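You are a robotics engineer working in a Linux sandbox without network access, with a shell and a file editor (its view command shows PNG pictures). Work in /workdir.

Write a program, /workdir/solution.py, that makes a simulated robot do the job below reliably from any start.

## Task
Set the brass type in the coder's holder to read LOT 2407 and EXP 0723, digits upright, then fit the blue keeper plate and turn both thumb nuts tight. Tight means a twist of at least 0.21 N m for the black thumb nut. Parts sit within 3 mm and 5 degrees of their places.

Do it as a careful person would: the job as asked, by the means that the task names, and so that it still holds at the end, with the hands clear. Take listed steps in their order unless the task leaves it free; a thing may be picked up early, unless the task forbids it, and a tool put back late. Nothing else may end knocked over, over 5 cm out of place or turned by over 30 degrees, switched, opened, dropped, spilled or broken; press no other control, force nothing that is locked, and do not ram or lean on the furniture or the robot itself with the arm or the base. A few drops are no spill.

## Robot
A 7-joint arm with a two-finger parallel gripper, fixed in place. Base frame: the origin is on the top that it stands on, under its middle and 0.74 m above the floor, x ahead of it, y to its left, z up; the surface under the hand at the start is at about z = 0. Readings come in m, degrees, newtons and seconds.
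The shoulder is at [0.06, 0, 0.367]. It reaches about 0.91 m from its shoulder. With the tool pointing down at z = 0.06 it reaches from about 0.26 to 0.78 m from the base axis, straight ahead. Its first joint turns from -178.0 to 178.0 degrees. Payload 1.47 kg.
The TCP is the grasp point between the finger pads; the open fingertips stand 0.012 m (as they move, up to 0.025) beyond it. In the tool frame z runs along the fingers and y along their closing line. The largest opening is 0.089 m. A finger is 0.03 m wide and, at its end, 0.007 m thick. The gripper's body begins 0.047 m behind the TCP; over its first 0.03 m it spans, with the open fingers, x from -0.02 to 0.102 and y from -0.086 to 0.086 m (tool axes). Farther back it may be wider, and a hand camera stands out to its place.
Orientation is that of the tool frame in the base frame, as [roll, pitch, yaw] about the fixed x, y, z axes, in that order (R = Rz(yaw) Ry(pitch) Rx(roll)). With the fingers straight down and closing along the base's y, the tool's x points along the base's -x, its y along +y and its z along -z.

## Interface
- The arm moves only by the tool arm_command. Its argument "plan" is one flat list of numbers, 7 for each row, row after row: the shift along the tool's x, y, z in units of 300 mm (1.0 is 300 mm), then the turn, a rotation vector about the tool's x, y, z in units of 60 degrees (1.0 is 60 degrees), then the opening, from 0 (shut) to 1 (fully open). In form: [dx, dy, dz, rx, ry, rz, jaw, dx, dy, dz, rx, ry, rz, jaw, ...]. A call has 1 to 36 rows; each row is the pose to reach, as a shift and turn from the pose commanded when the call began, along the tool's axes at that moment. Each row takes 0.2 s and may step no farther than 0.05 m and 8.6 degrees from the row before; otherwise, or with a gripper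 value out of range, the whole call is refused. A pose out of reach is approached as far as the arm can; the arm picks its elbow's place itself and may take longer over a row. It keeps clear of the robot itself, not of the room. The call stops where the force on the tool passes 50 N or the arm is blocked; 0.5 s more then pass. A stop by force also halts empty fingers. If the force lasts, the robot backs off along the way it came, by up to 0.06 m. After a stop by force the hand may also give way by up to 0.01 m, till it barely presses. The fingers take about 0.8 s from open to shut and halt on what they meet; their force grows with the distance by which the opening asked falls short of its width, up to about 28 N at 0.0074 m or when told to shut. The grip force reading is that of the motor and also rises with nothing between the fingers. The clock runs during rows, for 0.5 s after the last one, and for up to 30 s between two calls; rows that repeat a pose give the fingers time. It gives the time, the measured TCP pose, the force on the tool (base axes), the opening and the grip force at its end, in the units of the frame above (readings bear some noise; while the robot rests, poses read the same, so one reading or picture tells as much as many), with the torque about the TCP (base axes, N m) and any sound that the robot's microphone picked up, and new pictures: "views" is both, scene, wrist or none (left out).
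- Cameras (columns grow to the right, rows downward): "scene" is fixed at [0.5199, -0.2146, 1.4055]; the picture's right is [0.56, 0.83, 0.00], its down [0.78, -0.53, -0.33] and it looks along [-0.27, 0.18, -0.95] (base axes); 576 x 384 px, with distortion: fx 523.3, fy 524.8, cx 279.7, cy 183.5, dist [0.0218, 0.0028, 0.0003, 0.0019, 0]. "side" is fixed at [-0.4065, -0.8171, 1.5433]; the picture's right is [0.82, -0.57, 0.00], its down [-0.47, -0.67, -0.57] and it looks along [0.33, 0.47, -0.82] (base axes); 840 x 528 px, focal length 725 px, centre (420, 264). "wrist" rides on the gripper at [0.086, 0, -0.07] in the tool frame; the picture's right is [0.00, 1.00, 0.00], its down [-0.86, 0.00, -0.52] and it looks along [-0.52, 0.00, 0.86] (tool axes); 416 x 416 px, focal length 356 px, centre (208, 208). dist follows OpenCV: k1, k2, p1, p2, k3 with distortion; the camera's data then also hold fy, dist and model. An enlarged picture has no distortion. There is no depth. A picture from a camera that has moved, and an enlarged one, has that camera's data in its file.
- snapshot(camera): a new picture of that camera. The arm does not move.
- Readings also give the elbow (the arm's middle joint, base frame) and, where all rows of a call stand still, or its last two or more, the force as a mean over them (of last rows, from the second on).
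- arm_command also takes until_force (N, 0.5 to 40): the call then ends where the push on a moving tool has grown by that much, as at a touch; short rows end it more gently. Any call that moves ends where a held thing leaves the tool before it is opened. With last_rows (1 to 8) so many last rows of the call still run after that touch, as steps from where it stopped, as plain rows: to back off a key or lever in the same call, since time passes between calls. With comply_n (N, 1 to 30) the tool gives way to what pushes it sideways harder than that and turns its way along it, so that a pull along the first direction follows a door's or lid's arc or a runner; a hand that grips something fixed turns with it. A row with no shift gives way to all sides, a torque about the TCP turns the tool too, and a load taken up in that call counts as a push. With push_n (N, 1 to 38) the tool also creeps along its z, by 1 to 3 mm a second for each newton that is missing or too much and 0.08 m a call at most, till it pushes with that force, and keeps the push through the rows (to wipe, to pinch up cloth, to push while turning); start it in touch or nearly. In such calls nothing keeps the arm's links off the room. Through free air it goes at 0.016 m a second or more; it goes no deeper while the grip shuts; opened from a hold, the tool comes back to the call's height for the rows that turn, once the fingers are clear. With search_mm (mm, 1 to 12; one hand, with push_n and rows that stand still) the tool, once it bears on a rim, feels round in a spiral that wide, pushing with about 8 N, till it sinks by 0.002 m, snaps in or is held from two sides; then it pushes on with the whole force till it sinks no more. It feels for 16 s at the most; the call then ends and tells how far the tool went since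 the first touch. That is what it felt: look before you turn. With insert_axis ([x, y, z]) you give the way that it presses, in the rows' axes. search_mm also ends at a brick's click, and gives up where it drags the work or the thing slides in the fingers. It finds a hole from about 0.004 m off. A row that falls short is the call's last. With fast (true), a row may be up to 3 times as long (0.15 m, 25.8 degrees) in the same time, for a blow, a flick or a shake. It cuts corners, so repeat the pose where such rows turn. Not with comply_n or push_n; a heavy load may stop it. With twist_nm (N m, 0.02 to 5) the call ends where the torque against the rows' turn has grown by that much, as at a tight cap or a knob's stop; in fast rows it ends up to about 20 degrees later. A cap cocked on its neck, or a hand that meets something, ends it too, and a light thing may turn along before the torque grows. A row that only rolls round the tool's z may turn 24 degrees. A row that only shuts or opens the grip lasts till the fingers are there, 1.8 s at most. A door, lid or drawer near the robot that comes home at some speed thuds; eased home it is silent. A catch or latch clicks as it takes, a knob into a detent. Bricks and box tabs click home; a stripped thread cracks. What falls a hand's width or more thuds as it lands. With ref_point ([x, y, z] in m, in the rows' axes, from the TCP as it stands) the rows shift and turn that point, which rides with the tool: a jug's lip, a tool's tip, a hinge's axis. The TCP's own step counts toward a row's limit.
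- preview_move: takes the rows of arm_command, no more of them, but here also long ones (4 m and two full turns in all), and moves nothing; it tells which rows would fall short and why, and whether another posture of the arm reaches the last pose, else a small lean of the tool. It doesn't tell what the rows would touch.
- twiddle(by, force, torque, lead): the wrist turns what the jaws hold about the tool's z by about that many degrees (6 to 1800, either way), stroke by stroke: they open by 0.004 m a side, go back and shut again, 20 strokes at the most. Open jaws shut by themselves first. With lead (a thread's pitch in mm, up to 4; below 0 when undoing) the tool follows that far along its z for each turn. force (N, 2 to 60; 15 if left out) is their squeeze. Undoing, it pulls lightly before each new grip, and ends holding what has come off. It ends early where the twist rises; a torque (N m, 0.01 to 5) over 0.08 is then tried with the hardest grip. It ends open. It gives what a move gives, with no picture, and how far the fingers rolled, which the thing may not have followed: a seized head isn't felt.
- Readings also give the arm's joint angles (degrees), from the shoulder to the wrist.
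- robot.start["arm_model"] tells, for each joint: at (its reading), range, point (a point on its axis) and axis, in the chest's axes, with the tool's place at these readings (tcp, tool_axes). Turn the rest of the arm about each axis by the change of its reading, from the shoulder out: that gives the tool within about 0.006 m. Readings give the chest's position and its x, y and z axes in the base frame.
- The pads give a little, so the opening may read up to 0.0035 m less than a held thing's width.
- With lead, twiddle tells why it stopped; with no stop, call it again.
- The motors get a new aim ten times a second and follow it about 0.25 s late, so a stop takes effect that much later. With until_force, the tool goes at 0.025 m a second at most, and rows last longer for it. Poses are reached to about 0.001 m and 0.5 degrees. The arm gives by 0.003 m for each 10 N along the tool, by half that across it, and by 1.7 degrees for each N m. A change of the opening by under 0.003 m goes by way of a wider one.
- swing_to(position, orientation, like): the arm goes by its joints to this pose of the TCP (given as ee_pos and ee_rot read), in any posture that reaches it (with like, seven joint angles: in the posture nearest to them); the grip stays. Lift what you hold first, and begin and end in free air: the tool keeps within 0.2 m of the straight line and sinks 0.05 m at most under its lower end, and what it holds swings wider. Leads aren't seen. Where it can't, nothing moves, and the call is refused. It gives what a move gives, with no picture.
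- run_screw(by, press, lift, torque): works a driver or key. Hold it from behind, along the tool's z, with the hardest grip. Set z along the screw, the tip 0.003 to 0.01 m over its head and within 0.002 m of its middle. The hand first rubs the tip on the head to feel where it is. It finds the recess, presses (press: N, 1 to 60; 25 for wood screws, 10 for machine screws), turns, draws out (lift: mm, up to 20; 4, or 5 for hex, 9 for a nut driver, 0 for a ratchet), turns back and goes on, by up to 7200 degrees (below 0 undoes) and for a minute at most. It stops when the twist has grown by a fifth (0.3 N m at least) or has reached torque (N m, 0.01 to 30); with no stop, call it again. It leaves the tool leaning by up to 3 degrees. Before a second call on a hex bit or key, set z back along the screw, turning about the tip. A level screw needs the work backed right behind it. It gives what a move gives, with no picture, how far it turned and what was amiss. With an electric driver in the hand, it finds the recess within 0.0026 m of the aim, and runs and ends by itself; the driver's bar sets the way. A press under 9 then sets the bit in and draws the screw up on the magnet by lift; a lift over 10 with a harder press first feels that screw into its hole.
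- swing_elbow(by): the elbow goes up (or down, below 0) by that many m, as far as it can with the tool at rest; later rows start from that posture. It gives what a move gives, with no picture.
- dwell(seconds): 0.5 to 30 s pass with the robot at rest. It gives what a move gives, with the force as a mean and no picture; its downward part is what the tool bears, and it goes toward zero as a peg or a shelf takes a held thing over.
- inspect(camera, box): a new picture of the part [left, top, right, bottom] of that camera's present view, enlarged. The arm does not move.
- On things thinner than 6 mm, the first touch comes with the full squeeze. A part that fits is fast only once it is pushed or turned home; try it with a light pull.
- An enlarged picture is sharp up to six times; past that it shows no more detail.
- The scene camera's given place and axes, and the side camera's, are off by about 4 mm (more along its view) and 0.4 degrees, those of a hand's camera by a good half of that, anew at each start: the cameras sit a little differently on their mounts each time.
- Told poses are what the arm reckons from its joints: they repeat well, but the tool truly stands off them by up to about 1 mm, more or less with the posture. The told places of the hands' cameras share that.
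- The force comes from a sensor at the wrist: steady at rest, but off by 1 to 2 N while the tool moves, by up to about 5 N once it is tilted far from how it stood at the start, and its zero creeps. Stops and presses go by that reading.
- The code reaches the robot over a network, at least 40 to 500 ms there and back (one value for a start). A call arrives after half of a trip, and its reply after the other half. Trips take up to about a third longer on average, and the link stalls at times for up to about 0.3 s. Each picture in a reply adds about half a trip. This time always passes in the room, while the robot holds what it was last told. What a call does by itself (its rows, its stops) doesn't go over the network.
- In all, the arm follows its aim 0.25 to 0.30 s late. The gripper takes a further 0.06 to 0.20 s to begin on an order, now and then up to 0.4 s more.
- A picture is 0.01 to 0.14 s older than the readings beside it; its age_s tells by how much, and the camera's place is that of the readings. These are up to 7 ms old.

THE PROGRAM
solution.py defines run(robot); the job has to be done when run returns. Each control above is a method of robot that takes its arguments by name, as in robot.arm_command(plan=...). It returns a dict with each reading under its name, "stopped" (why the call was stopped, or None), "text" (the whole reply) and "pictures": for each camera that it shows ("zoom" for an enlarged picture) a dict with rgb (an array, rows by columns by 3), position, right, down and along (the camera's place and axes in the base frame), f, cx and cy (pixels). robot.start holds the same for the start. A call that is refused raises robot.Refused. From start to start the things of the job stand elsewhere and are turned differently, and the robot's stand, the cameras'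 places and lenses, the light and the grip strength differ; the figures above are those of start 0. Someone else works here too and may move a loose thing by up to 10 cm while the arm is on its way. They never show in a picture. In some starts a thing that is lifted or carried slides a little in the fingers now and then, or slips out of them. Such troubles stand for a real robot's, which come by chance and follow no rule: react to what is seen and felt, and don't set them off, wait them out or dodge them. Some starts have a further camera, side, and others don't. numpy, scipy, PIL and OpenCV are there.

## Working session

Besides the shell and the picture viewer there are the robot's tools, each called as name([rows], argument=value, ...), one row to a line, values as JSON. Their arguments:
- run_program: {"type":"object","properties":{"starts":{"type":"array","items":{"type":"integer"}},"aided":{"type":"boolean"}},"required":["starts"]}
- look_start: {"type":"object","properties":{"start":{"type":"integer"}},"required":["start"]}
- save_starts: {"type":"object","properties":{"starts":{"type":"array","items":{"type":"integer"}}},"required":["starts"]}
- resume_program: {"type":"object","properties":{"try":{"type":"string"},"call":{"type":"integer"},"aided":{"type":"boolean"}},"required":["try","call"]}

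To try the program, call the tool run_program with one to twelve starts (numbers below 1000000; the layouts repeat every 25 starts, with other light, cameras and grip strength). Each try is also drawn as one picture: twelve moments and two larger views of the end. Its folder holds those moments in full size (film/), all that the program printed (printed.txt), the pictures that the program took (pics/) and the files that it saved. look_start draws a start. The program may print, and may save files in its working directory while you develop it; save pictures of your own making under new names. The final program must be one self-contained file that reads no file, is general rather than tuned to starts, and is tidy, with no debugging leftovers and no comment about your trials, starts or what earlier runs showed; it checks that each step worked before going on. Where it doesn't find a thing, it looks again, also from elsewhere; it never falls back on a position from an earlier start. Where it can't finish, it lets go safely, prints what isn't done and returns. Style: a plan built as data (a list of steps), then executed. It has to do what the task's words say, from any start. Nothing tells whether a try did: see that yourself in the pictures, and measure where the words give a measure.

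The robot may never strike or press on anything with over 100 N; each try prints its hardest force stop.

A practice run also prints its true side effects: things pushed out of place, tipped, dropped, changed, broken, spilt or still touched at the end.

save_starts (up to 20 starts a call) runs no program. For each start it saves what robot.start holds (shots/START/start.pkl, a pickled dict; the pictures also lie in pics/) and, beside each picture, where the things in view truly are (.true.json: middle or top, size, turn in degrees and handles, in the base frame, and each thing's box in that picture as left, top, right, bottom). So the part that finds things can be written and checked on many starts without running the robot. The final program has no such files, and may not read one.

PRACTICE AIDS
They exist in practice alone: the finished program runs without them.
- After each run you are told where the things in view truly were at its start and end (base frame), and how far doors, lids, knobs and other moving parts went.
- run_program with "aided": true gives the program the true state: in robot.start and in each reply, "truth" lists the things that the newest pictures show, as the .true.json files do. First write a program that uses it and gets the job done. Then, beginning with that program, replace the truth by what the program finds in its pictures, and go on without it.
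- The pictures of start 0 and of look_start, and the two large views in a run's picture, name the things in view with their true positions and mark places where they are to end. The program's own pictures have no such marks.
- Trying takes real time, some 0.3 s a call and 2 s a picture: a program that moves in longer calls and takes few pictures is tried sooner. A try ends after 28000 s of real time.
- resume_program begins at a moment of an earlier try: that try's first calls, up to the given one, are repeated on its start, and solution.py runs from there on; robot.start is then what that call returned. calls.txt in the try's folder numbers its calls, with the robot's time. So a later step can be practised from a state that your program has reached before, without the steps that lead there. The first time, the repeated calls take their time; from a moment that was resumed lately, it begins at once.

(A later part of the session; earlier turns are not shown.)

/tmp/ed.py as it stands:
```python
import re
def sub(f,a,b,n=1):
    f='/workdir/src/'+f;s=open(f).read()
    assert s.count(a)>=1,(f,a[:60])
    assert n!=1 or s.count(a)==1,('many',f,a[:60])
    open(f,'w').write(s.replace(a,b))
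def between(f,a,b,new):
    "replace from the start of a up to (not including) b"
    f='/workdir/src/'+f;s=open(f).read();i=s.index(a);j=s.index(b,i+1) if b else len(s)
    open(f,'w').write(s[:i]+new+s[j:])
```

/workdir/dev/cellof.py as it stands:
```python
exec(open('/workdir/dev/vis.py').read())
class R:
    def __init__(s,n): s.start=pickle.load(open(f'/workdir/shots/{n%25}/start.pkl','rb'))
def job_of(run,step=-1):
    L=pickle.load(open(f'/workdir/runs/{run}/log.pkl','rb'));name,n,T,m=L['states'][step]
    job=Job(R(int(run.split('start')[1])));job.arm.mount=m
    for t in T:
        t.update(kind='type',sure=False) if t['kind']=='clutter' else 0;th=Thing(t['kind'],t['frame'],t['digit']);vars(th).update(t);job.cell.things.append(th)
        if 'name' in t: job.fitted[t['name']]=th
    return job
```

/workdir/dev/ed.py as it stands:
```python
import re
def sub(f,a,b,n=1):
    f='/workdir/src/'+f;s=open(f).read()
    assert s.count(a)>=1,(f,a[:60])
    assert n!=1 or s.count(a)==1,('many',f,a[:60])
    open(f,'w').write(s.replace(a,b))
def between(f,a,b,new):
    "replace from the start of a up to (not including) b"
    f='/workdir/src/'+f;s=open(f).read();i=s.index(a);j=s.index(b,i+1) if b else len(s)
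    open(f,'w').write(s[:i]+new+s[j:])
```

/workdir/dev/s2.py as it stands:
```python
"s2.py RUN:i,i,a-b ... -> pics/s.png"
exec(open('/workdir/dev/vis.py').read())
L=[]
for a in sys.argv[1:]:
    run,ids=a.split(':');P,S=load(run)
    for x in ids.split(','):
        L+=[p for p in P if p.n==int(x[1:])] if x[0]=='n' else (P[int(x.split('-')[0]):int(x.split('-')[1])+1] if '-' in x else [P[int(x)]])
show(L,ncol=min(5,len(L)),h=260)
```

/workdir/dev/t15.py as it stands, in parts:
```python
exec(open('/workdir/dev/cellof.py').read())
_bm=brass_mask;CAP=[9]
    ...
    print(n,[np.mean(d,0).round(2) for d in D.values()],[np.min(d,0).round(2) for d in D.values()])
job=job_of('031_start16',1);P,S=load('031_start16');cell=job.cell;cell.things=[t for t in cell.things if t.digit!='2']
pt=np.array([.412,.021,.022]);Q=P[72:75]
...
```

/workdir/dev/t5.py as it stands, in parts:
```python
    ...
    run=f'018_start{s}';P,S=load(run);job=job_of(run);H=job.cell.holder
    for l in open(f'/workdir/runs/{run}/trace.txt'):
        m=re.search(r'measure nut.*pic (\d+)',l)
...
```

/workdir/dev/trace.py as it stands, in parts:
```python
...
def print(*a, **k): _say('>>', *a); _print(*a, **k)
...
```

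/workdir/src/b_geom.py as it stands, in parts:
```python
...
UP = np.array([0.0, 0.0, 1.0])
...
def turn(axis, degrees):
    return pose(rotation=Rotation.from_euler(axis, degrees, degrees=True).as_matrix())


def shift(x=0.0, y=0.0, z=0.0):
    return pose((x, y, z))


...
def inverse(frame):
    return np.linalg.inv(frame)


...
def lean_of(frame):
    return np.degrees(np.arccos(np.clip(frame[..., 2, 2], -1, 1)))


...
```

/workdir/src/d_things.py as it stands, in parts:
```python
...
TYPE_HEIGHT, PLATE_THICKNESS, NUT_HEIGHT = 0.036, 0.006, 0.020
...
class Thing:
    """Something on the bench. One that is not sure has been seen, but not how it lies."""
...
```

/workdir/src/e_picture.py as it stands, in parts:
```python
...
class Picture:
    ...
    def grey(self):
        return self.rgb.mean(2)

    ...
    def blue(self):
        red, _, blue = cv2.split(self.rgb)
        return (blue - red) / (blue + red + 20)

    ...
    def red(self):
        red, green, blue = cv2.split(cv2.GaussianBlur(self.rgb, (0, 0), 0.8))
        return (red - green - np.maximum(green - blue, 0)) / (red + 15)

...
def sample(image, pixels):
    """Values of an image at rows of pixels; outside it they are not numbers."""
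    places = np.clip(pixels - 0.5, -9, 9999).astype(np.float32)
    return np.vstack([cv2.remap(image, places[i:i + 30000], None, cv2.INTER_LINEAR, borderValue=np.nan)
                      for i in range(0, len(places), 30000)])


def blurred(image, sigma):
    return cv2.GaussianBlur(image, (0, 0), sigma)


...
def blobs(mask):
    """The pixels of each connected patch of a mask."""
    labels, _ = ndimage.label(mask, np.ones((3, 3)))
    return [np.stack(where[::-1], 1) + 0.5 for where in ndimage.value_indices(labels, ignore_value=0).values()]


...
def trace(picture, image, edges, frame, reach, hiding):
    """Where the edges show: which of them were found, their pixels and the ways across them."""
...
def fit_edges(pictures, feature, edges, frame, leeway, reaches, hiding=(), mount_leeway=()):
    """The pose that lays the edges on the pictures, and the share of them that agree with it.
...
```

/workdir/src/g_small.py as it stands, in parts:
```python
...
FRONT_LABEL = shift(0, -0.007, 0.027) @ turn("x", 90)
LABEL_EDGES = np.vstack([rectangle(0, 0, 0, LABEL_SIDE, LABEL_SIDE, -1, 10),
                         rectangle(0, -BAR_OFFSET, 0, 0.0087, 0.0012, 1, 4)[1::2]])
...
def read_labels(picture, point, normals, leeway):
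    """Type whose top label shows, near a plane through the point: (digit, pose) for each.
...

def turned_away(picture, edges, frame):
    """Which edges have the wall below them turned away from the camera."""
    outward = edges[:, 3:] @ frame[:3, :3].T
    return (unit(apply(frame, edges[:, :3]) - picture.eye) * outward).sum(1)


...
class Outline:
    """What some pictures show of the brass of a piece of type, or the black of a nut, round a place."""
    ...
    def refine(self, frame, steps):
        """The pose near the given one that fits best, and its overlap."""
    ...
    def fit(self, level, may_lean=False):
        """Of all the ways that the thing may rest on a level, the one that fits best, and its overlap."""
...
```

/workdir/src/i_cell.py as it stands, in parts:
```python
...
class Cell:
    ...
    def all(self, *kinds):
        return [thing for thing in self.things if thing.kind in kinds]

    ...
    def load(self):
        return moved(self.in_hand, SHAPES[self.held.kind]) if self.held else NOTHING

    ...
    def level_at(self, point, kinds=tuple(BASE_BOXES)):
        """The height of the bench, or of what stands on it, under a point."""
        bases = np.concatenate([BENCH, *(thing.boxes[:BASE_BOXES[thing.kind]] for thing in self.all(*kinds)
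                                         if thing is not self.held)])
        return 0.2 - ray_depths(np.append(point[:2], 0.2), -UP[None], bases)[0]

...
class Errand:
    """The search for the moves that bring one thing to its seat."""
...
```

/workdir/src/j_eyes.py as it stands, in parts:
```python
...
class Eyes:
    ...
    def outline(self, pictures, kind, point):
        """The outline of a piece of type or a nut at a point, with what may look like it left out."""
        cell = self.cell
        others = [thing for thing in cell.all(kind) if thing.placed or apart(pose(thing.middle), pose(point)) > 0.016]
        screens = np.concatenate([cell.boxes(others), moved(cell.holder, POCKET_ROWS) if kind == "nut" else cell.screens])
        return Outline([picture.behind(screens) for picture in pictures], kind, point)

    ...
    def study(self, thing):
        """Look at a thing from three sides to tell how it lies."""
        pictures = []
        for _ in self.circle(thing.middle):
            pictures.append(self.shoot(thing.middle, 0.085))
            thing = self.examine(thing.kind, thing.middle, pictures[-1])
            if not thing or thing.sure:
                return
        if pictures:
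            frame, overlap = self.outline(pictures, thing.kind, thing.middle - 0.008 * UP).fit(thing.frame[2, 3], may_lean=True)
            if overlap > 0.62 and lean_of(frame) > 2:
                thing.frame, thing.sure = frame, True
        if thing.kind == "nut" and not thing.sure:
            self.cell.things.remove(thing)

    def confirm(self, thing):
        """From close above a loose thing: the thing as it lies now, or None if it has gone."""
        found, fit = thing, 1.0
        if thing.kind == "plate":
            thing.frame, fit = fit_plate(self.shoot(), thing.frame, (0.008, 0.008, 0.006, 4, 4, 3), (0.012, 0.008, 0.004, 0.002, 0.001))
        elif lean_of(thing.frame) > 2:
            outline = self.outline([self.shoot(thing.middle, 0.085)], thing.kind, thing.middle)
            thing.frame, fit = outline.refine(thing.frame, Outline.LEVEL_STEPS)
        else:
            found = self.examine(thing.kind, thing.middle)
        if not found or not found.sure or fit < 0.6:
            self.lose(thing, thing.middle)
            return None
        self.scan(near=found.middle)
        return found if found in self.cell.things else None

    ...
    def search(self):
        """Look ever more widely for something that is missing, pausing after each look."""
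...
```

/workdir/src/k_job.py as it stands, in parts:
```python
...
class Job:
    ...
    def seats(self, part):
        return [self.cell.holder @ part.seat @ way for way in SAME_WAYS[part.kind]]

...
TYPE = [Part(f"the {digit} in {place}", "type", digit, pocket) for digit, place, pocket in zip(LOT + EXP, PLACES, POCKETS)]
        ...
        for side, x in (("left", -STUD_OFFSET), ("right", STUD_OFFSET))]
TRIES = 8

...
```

```bash
cd /workdir; python3 - <<'E'
exec(open('dev/ed.py').read())
between('g_small.py','            mask = np.zeros(picture.grey.shape, np.float32)','            known = np.isfinite(seen)','''            mask, telling = np.zeros(picture.grey.shape, np.float32), picture.clear
            found = (brass_mask if kind == "type" else black_mask)(picture)
            if kind == "type":
                warm = blurred(picture.blue, 0.8) < -0.03
                found, telling = found & warm, telling & ~ndimage.binary_opening(found & ~warm, np.ones((5, 5)))
            for blob in blobs(found):
                where = tuple(blob.astype(int).T[::-1])
                real = kind != "type" or np.percentile(picture.blue[where], 5) < -0.12
                if real and np.linalg.norm(blob - centre, axis=1).min() < radius / 2:
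                    mask[where] = picture.red[where] < 0.2
            pixels = centre + radius * grid
            seen = sample(np.where(telling, blurred(mask, radius / 56), np.float32("nan")), pixels[None])[0]
''')
E
cat > dev/t17.py <<'E'
"refit all logged studies of runs"
exec(open('/workdir/dev/cellof.py').read())
import re
for run in sys.argv[1:]:
    P,S=load(run);out=[]
    L=[(m[1],int(m[0]),np.array(m[2].split(),float)/1e3,m[3],int(m[4])) for m in re.findall(r'#(\d+) study (\w+) \[([^\]]*)\] (\[.*\]) pic (\d+)',open(f'runs/{run}/trace.txt').read())]
    if run=='031_start16': L=L[:2]
    for kind,n,pt,res,i in L[:9]:
        if res=='[]' or kind!='type': continue
        job=job_of(run,max(k for k,s in enumerate(S) if s[1]<=n));c=job.cell;c.things=[t for t in c.things if t.placed or t.kind not in('type','nut') or t.digit in list('1568')]
        if not c.all('holder'):continue
        Q=[p for p in P[i-2:i+1] if p.focal>400];h,v=job.eyes.outline(Q,kind,pt-.008*UP).fit(c.level_at(pt),True)
        old=re.search(r"array\(\[([^\]]*)\]\), (\[[^\]]*\])",res)
        if h is not None: out.append(f"{v:.2f} {np.linalg.norm(Thing(kind,h).middle*1e3-np.array(old[1].split(','),float)):.0f}mm {h[2,:3].round(1).tolist()}"+('' if np.allclose(h[2,:3],eval(old[2]),atol=.15) else '<>'+old[2])+'T'*int(c.level_at(pt)>.002))
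    print(run,' | '.join(out).replace('-0.0','0').replace('.0,',',').replace('.0]',']'),flush=True)
E
(python3 -W ignore dev/t17.py 031_start16 031_start0 031_start1 031_start3 031_start5 031_start6 > /tmp/a.txt 2>&1 &) ; python3 -W ignore dev/t17.py 031_start12 031_start13 031_start14 031_start18 031_start19; sleep 5; cat /tmp/a.txt
```

```text
031_start12 0.90 0mm [-1, 0, 0] | 0.89 0mm [1, 0, 0] | 0.90 0mm [-1, 0, 0] | 0.91 0mm [1, 0, 0] | 0.90 0mm [-1, 0, 0] | 0.88 0mm [0, 1, -0.1] | 0.89 0mm [0, 1, -0.1]
031_start13 0.66 0mm [0, 0, 1] | 0.90 0mm [1, 0, 0]<>[-1, 0, 0] | 0.88 0mm [1, 0, 0] | 0.88 0mm [1, 0, 0]T | 0.86 0mm [1, 0, 0]T | 0.89 0mm [-1, 0, 0] | 0.88 0mm [1, 0, 0]T | 0.90 0mm [-1, 0, 0] | 0.89 0mm [1, 0, 0]
031_start14 0.81 7mm [0, -0.8, -0.6]<>[0, 0, 1]T | 0.84 0mm [0, 1, -0.1] | 0.89 0mm [0, 1, -0.1] | 0.87 0mm [0, 1, -0.1] | 0.87 0mm [0, 1, -0.1] | 0.89 0mm [0, 1, -0.1]
031_start18 0.90 0mm [-1, 0, 0] | 0.88 0mm [-1, 0, 0] | 0.90 0mm [1, 0, 0]<>[-1, 0, 0] | 0.88 0mm [0, 1, -0.1] | 0.88 0mm [0, 1, -0.1] | 0.87 0mm [0, 1, -0.1] | 0.88 0mm [0, 1, -0.1] | 0.89 1mm [0, 1, -0.1] | 0.86 0mm [0, 1, -0.1]
031_start19 0.85 1mm [0.8, 0, 0.6]<>[0.92, 0.01, 0.39] | 0.89 0mm [-1, 0, 0] | 0.90 0mm [1, 0, 0]<>[-1, 0, 0] | 0.91 0mm [1, 0, 0]
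031_start16 0.89 0mm [0, 1, -0.1] | 0.90 0mm [0, 1, -0.1]
031_start0 0.88 0mm [1, 0, 0]T | 0.90 0mm [-1, 0, 0]<>[1, 0, 0] | 0.90 0mm [-1, 0, 0] | 0.90 0mm [-1, 0, 0] | 0.79 0mm [0, -1, -0.1] | 0.78 0mm [0, -1, -0.1] | 0.90 0mm [1, 0, 0]
031_start1 0.89 0mm [-1, 0, 0]<>[1, 0, 0] | 0.90 0mm [1, 0, 0] | 0.90 0mm [-1, 0, 0] | 0.90 0mm [-1, 0, 0] | 0.90 0mm [1, 0, 0]<>[-1, 0, 0] | 0.90 0mm [-1, 0, 0] | 0.90 0mm [-1, 0, 0] | 0.80 0mm [0, -1, -0.1] | 0.78 0mm [0, -1, -0.1]
031_start3 0.89 0mm [-1, 0, 0] | 0.88 0mm [-1, 0, 0]<>[1, 0, 0] | 0.89 0mm [1, 0, 0] | 0.90 0mm [-1, 0, 0]
031_start5 0.90 0mm [1, 0, 0] | 0.90 0mm [1, 0, 0] | 0.91 0mm [1, 0, 0]<>[-1, 0, 0] | 0.90 0mm [-1, 0, 0] | 0.85 1mm [0.8, 0, -0.6] | 0.89 0mm [1, 0, 0]
```

```bash
cd /workdir; f(){ grep -v "stroke\|swing off\|RAISED swing" runs/031_start$1/trace.txt | cut -c1-170; }; f 14 | grep -n "could not be taken" ; f 14 | awk '/== set the 0 in place 3/{p=1} p' | grep -v review | sed -n 1,44p; f 3 | awk '/== make room to take the 7 in place 4/{p=1} p' | grep -v review| head -16
```

```text
146:1548s #746 >> Setback (set the 0 in place 3 of LOT): the type could not be taken
867s #430 == set the 0 in place 3 of LOT
871s #435 confirm type 0 0 [-0.6  0.2  0. ] r[0.  0.  0.1]
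884s #441 took type 0 True (180, '', 'awk', np.int64(0)) w 0.0141 q5 -1
888s #444 DROPPED type 0 [344.2 218.5 125.8]
888s #444 >> Setback (set the 0 in place 3 of LOT): the type is not in the fingers
916s #460 study type [386.7 224.1  18. ] [('t', None, array([387.3, 223.9,   7. ]), [1.0, 0.0, 0.0])] pic 158
935s #466 confirm type 0 0 [ 0.9 -0.3  0. ] r[ 0.   0.  -0.1]
945s #471 took type 0 True (180, '', 'awk', np.int64(0)) w 0.0141 q5 -2
948s #472 RAISED the held thing slipped out of the fingers swing_to [ 50.   2. -11. 155.   1.  22. -56.] [328.5 215.9 124.3] y94.2 l179.9 [ 34.   2.   2. 155.  -1.  23. -
948s #472 >> Setback (set the 0 in place 3 of LOT): the held thing slipped out of the fingers
976s #489 study type [387.6 223.3  18. ] [('t', None, array([387. , 224.1,   7. ]), [1.0, 0.0, 0.0])] pic 169
1006s #498 study type [273.3 253.   22. ] [('t', None, array([273.8, 254. ,   9.8]), [0.0, 0.99, -0.1])] pic 172
1021s #502 confirm type None None [-0.   0.7  0.1] r[-0. -0.  0.]
1021s #502 took type None False (90, 'aside', 'awk', np.int64(0)) w 0.0488 q5 1
1046s #507 confirm type None GONE
1046s #507 took type None False (80, 'aside', 'awk', np.int64(0)) w 0.0266 q5 -38
1076s #526 study type [387.6 223.6  18. ] [('t', None, array([387.2, 223.9,   7. ]), [1.0, 0.0, 0.0])] pic 187
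1105s #535 study type [275.6 253.   22. ] [('t', None, array([274.2, 254.3,   9.8]), [0.0, 0.99, -0.1])] pic 190
1121s #539 confirm type None None [-0.   0.7  0.1] r[-0. -0.  0.]
1121s #539 took type None False (90, 'aside', 'awk', np.int64(0)) w 0.0488 q5 0
1148s #545 confirm type None GONE
1148s #545 took type None False (80, 'aside', 'awk', np.int64(0)) w 0.0266 q5 -38
1178s #564 study type [388.  223.6  18. ] [('t', None, array([386.9, 224.2,   7. ]), [1.0, 0.0, 0.0])] pic 205
1205s #573 study type [276.4 252.6  18. ] [('t', None, array([273.3, 254.2,   9.8]), [0.0, 0.99, -0.1])] pic 208
1233s #582 confirm type None None [ 0.   0.4 -0.3] r[-0. -0.  0.]
1245s #589 took type None True (90, 'aside', 'awk', np.int64(0)) w 0.0389 q5 -131
1298s #614 study type [ 503.9 -118.8   18. ] [('t', None, array([ 503.4, -118.8,    7. ]), [1.0, 0.0, 0.0])] pic 217
1319s #619 confirm type None GONE
1319s #619 took type None False (80, 'aside', 'awk', np.int64(0)) w 0.0274 q5 -38
1336s #631 study type [273.6 253.5  18. ] [('t', '0', array([272.9, 252.3,  17. ]), [0.0, 0.0, 1.0])] pic 227
1342s #634 confirm type 0 GONE
1342s #634 took type 0 False (180, '', 'awk', np.int64(0)) w 0.0266 q5 1
1359s #646 study type [251.1 249.6  18. ] [('t?', None, array([278.1, 254.6,  18. ]), [0.0, 0.0, 1.0])] pic 237
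1361s #648 study type [278.1 254.6  18. ] [('t', '0', array([274.9, 255. ,  17. ]), [0.0, 0.0, 1.0])] pic 238
1366s #651 confirm type 0 GONE
1366s #651 took type 0 False (180, '', 'awk', np.int64(0)) w 0.0263 q5 -1
1383s #664 study type [250.6 249.4  18. ] [('t?', None, array([277.6, 254.5,  18. ]), [0.0, 0.0, 1.0])] pic 249
1386s #666 study type [277.6 254.5  18. ] [('t', '0', array([274.9, 254.8,  17. ]), [0.0, 0.0, 1.0])] pic 250
1390s #669 confirm type 0 GONE
1390s #669 took type 0 False (180, '', 'awk', np.int64(0)) w 0.0274 q5 1
1408s #682 study type [251.9 249.4  18. ] [('t?', None, array([278.2, 258. ,  18. ]), [0.0, 0.0, 1.0])] pic 261
1426s #690 study type [278.2 258.   18. ] [('t?', None, array([274.6, 254.6,  18. ]), [0.0, 0.0, 1.0])] pic 264
1440s #695 confirm type None None [ 0.  0. -0.] r[-0. -0. -0.]
1451s #701 took type None True (140, 'aside', 'awk', np.int64(0)) w 0.0141 q5 -44
185s #113 == make room to take the 7 in place 4 of LOT
207s #124 confirm type 7 7 [-1.1  1.   0. ] r[ 0.   0.  -0.5]
207s #124 took type 7 False (140, 'aside', 'awk', np.int64(0)) w 0.0273 q5 -147
207s #124 >> Setback (make room to take the 7 in place 4 of LOT): the type is not quite where it was
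221s #127 confirm type 7 GONE
221s #127 took type 7 False (160, 'aside', 'awk', np.int64(0)) w 0.0273 q5 -151
221s #127 >> Setback (make room to take the 7 in place 4 of LOT): the type is not quite where it was
252s #142 confirm type 7 7 [-2.6 -0.2  0. ] r[ 0.   0.  -0.1]
252s #142 took type 7 False (140, 'aside', 'awk', np.int64(0)) w 0.0265 q5 -147
252s #142 >> Setback (make room to take the 7 in place 4 of LOT): the type is not quite where it was
261s #146 confirm type 7 7 [ 0.2 -0.1  0. ] r[0.  0.  0.2]
271s #152 took type 7 True (140, 'aside', 'awk', np.int64(0)) w 0.014 q5 -147
290s #164 == make room to take the 0 in place 1 of EXP
295s #172 == make room to take the 7 in place 2 of EXP
295s #172 == make room to take the 2 in place 3 of EXP
295s #172 == make room to take the 3 in place 4 of EXP
```

```bash
cd /workdir; python3 -W ignore dev/s2.py 031_start14:n502,n501,n506,n507,n619,225-227,n634 031_start3:n127,n126,n123; grep -v "stroke\|swing off\|RAISED swing" runs/031_start14/trace.txt | cut -c1-170 | awk '/^1451s/{p=1} p' | grep -v review | head -14
```

```text
1451s #701 took type None True (140, 'aside', 'awk', np.int64(0)) w 0.0141 q5 -44
1480s #716 study type [274.6 254.6  18. ] [('t', '0', array([275.2, 254. ,  17. ]), [0.0, 0.0, 1.0])] pic 271
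1499s #723 study nut [521.6 -44.3  18. ] [] pic 274
1523s #728 confirm type 0 GONE
1523s #728 took type 0 False (180, '', 'awk', np.int64(0)) w 0.0274 q5 1
1541s #741 study type [251.1 249.4  18. ] [('t?', None, array([278.1, 254.6,  18. ]), [0.0, 0.0, 1.0])] pic 285
1543s #743 study type [278.1 254.6  18. ] [('t', '0', array([274.8, 254.7,  17. ]), [0.0, 0.0, 1.0])] pic 286
1548s #746 confirm type 0 GONE
1548s #746 took type 0 False (180, '', 'awk', np.int64(0)) w 0.0263 q5 1
1548s #746 >> Setback (set the 0 in place 3 of LOT): the type could not be taken
1566s #759 study type [251.7 249.   18. ] [('t?', None, array([277.3, 254.8,  18. ]), [0.0, 0.0, 1.0])] pic 297
1568s #761 study type [277.3 254.8  18. ] [('t', '0', array([274.9, 255.3,  17. ]), [0.0, 0.0, 1.0])] pic 298
1573s #764 confirm type 0 GONE
1573s #764 took type 0 False (180, '', 'awk', np.int64(0)) w 0.0266 q5 1
```

View /workdir/pics/s.png

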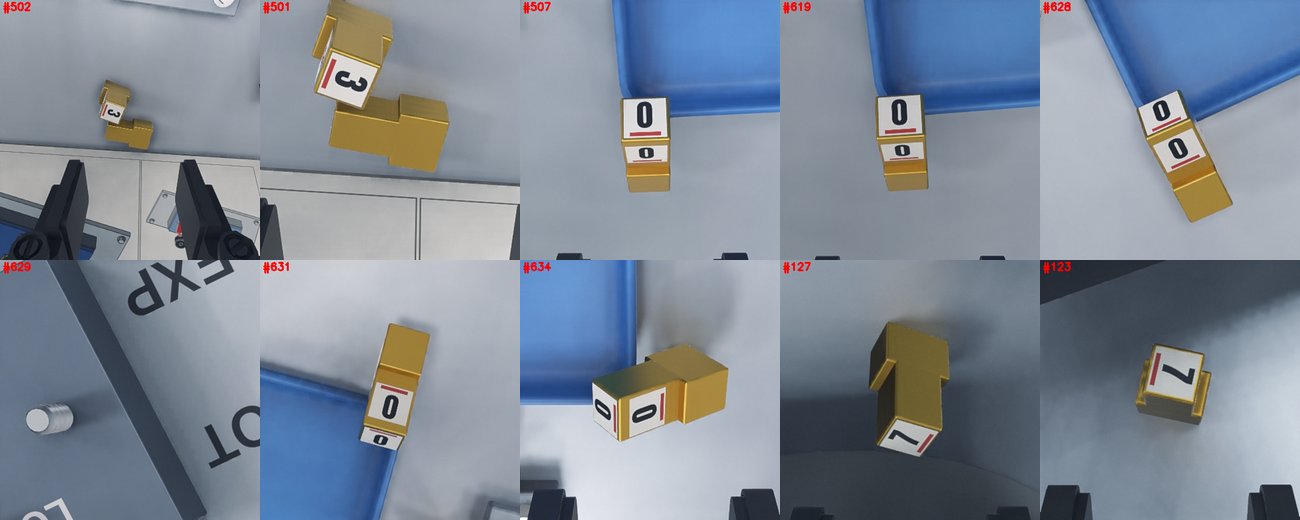

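```bash
cd /workdir; python3 - <<'E'
exec(open('dev/ed.py').read())
sub('g_small.py','''def turned_away(''','''def label_poses(pictures, point):
    """The poses of a leaning piece of type that would put its top or its front label where several pictures show one."""
    normals = [UP] + [(turn("z", yaw) @ turn("x", 35))[:3, 2] for yaw in range(0, 360, 45)]
    for picture in pictures:
        for _, frame in read_labels(picture, point, normals, (0.003, 0.003, 0.03, 20, 20, 10)):
            label, share = fit_edges(pictures, "pale", LABEL_EDGES, frame @ shift(z=TYPE_HEIGHT),
                                     (0.004, 0.004, 0.01, 20, 20, 10), (0.003, 0.0015, 0.0008, 0.0004))
            if share > 0.7:
                yield from (label @ shift(z=-TYPE_HEIGHT), label @ inverse(FRONT_LABEL))


def turned_away(''')
between('j_eyes.py','            frame, overlap = self.outline(pictures, thing.kind, thing.middle - 0.008 * UP).fit(','            if overlap > 0.62','''            outline = self.outline(pictures, thing.kind, thing.middle - 0.008 * UP)
            fits = [outline.fit(thing.frame[2, 3], may_lean=True)]
            if thing.kind == "type":
                fits += [(frame, outline.overlap(frame) + 0.15) for frame in label_poses(pictures, thing.middle)]
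            frame, overlap = max(fits, key=lambda fit: fit[1])
''')
sub('j_eyes.py','if overlap > 0.62 and','if overlap > 0.55 and')
sub('j_eyes.py','or fit < 0.6:','or fit < (0.6 if thing.kind == "plate" else 0.5):')
sub('k_job.py','TRIES = 8','TRIES = 12')
E
cat > dev/t15.py <<'E'
exec(open('/workdir/dev/cellof.py').read())
for run,I,pt,cf in (('031_start16',[72,73,74],(.412,.021,.022),[194]),('031_start14',[170,171,172],(.2733,.253,.022),[507,619,634]),('031_start14',[262,263,264],(.278,.258,.018),[507])):
    job=job_of(run,1);P,S=load(run);cell=job.cell;cell.things=[t for t in cell.things if t.digit not in('2','0')];pt=np.array(pt);Q=[P[i] for i in I]
    o=job.eyes.outline(Q,'type',pt-.008*UP);t=time.time()
    fits=[o.fit(cell.level_at(pt),True)]+[(f,o.overlap(f)+.15) for f in label_poses(Q,pt)]
    print(run,[p.n for p in Q],[(round(float(v),2),f[2,:3].round(2).tolist()) for f,v in fits],round(time.time()-t))
    f=max(fits,key=lambda x:x[1])[0];th=Thing('type',f);cell.things.append(th);m=Errand(cell,th,job.seats(TYPE[0])).move
    print(th.middle,m and (180-lean_of(m.taking.tool),m.taking.awkward,lean_of(m.aside)),[job.eyes.outline([p],'type',th.middle).refine(f,Outline.LEVEL_STEPS)[1] for p in P if p.n in cf])
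E
python3 -W ignore dev/t15.py
```

```text
031_start16 [186, 188, 191] [(0.73, [0.02, -1.0, 0.07]), (0.32, [-0.01, 0.28, 0.96]), (0.93, [-0.01, -0.96, 0.28]), (0.32, [-0.02, 0.28, 0.96]), (0.93, [-0.02, -0.96, 0.28]), (0.32, [-0.02, 0.28, 0.96]), (0.93, [-0.02, -0.96, 0.28])] 5
[0.4145 0.0198 0.0187] (np.float64(23.89293158827911), np.int64(0), np.float64(0.0)) [np.float32(0.8208191)]
031_start14 [491, 494, 498] [(0.72, [0.0, -0.82, 0.57])] 5
[0.2753 0.2542 0.0179] (np.float64(15.0), np.int64(0), np.float64(0.0)) [np.float32(0.6565473), np.float32(0.67256254), np.float32(0.82361954)]
031_start14 [684, 686, 690] [(0.73, [0.0, -0.82, 0.57]), (0.31, [-0.0, 0.56, 0.83]), (0.91, [-0.0, -0.83, 0.56]), (0.31, [-0.0, 0.56, 0.83]), (0.91, [-0.0, -0.83, 0.56]), (0.31, [-0.0, 0.56, 0.83]), (0.91, [-0.0, -0.83, 0.56])] 5
[0.2757 0.2544 0.018 ] (np.float64(15.781675810643549), np.int64(0), np.float64(0.0)) [np.float32(0.62335175)]
```

```bash
cd /workdir && cat dev/build.sh && wc -l src/*.py
```

```text
cd /workdir; cat src/*.py > solution.py; for f in "$@"; do cat dev/$f.py >> solution.py; done; python3 -W ignore -c "exec(open('solution.py').read())" && wc -l solution.py
    17 src/a_head.py
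   147 src/b_geom.py
   111 src/c_kin.py
   114 src/d_things.py
   171 src/e_picture.py
    75 src/f_patterns.py
   232 src/g_small.py
    89 src/h_arm.py
   353 src/i_cell.py
   304 src/j_eyes.py
   359 src/k_job.py
  1972 total
```

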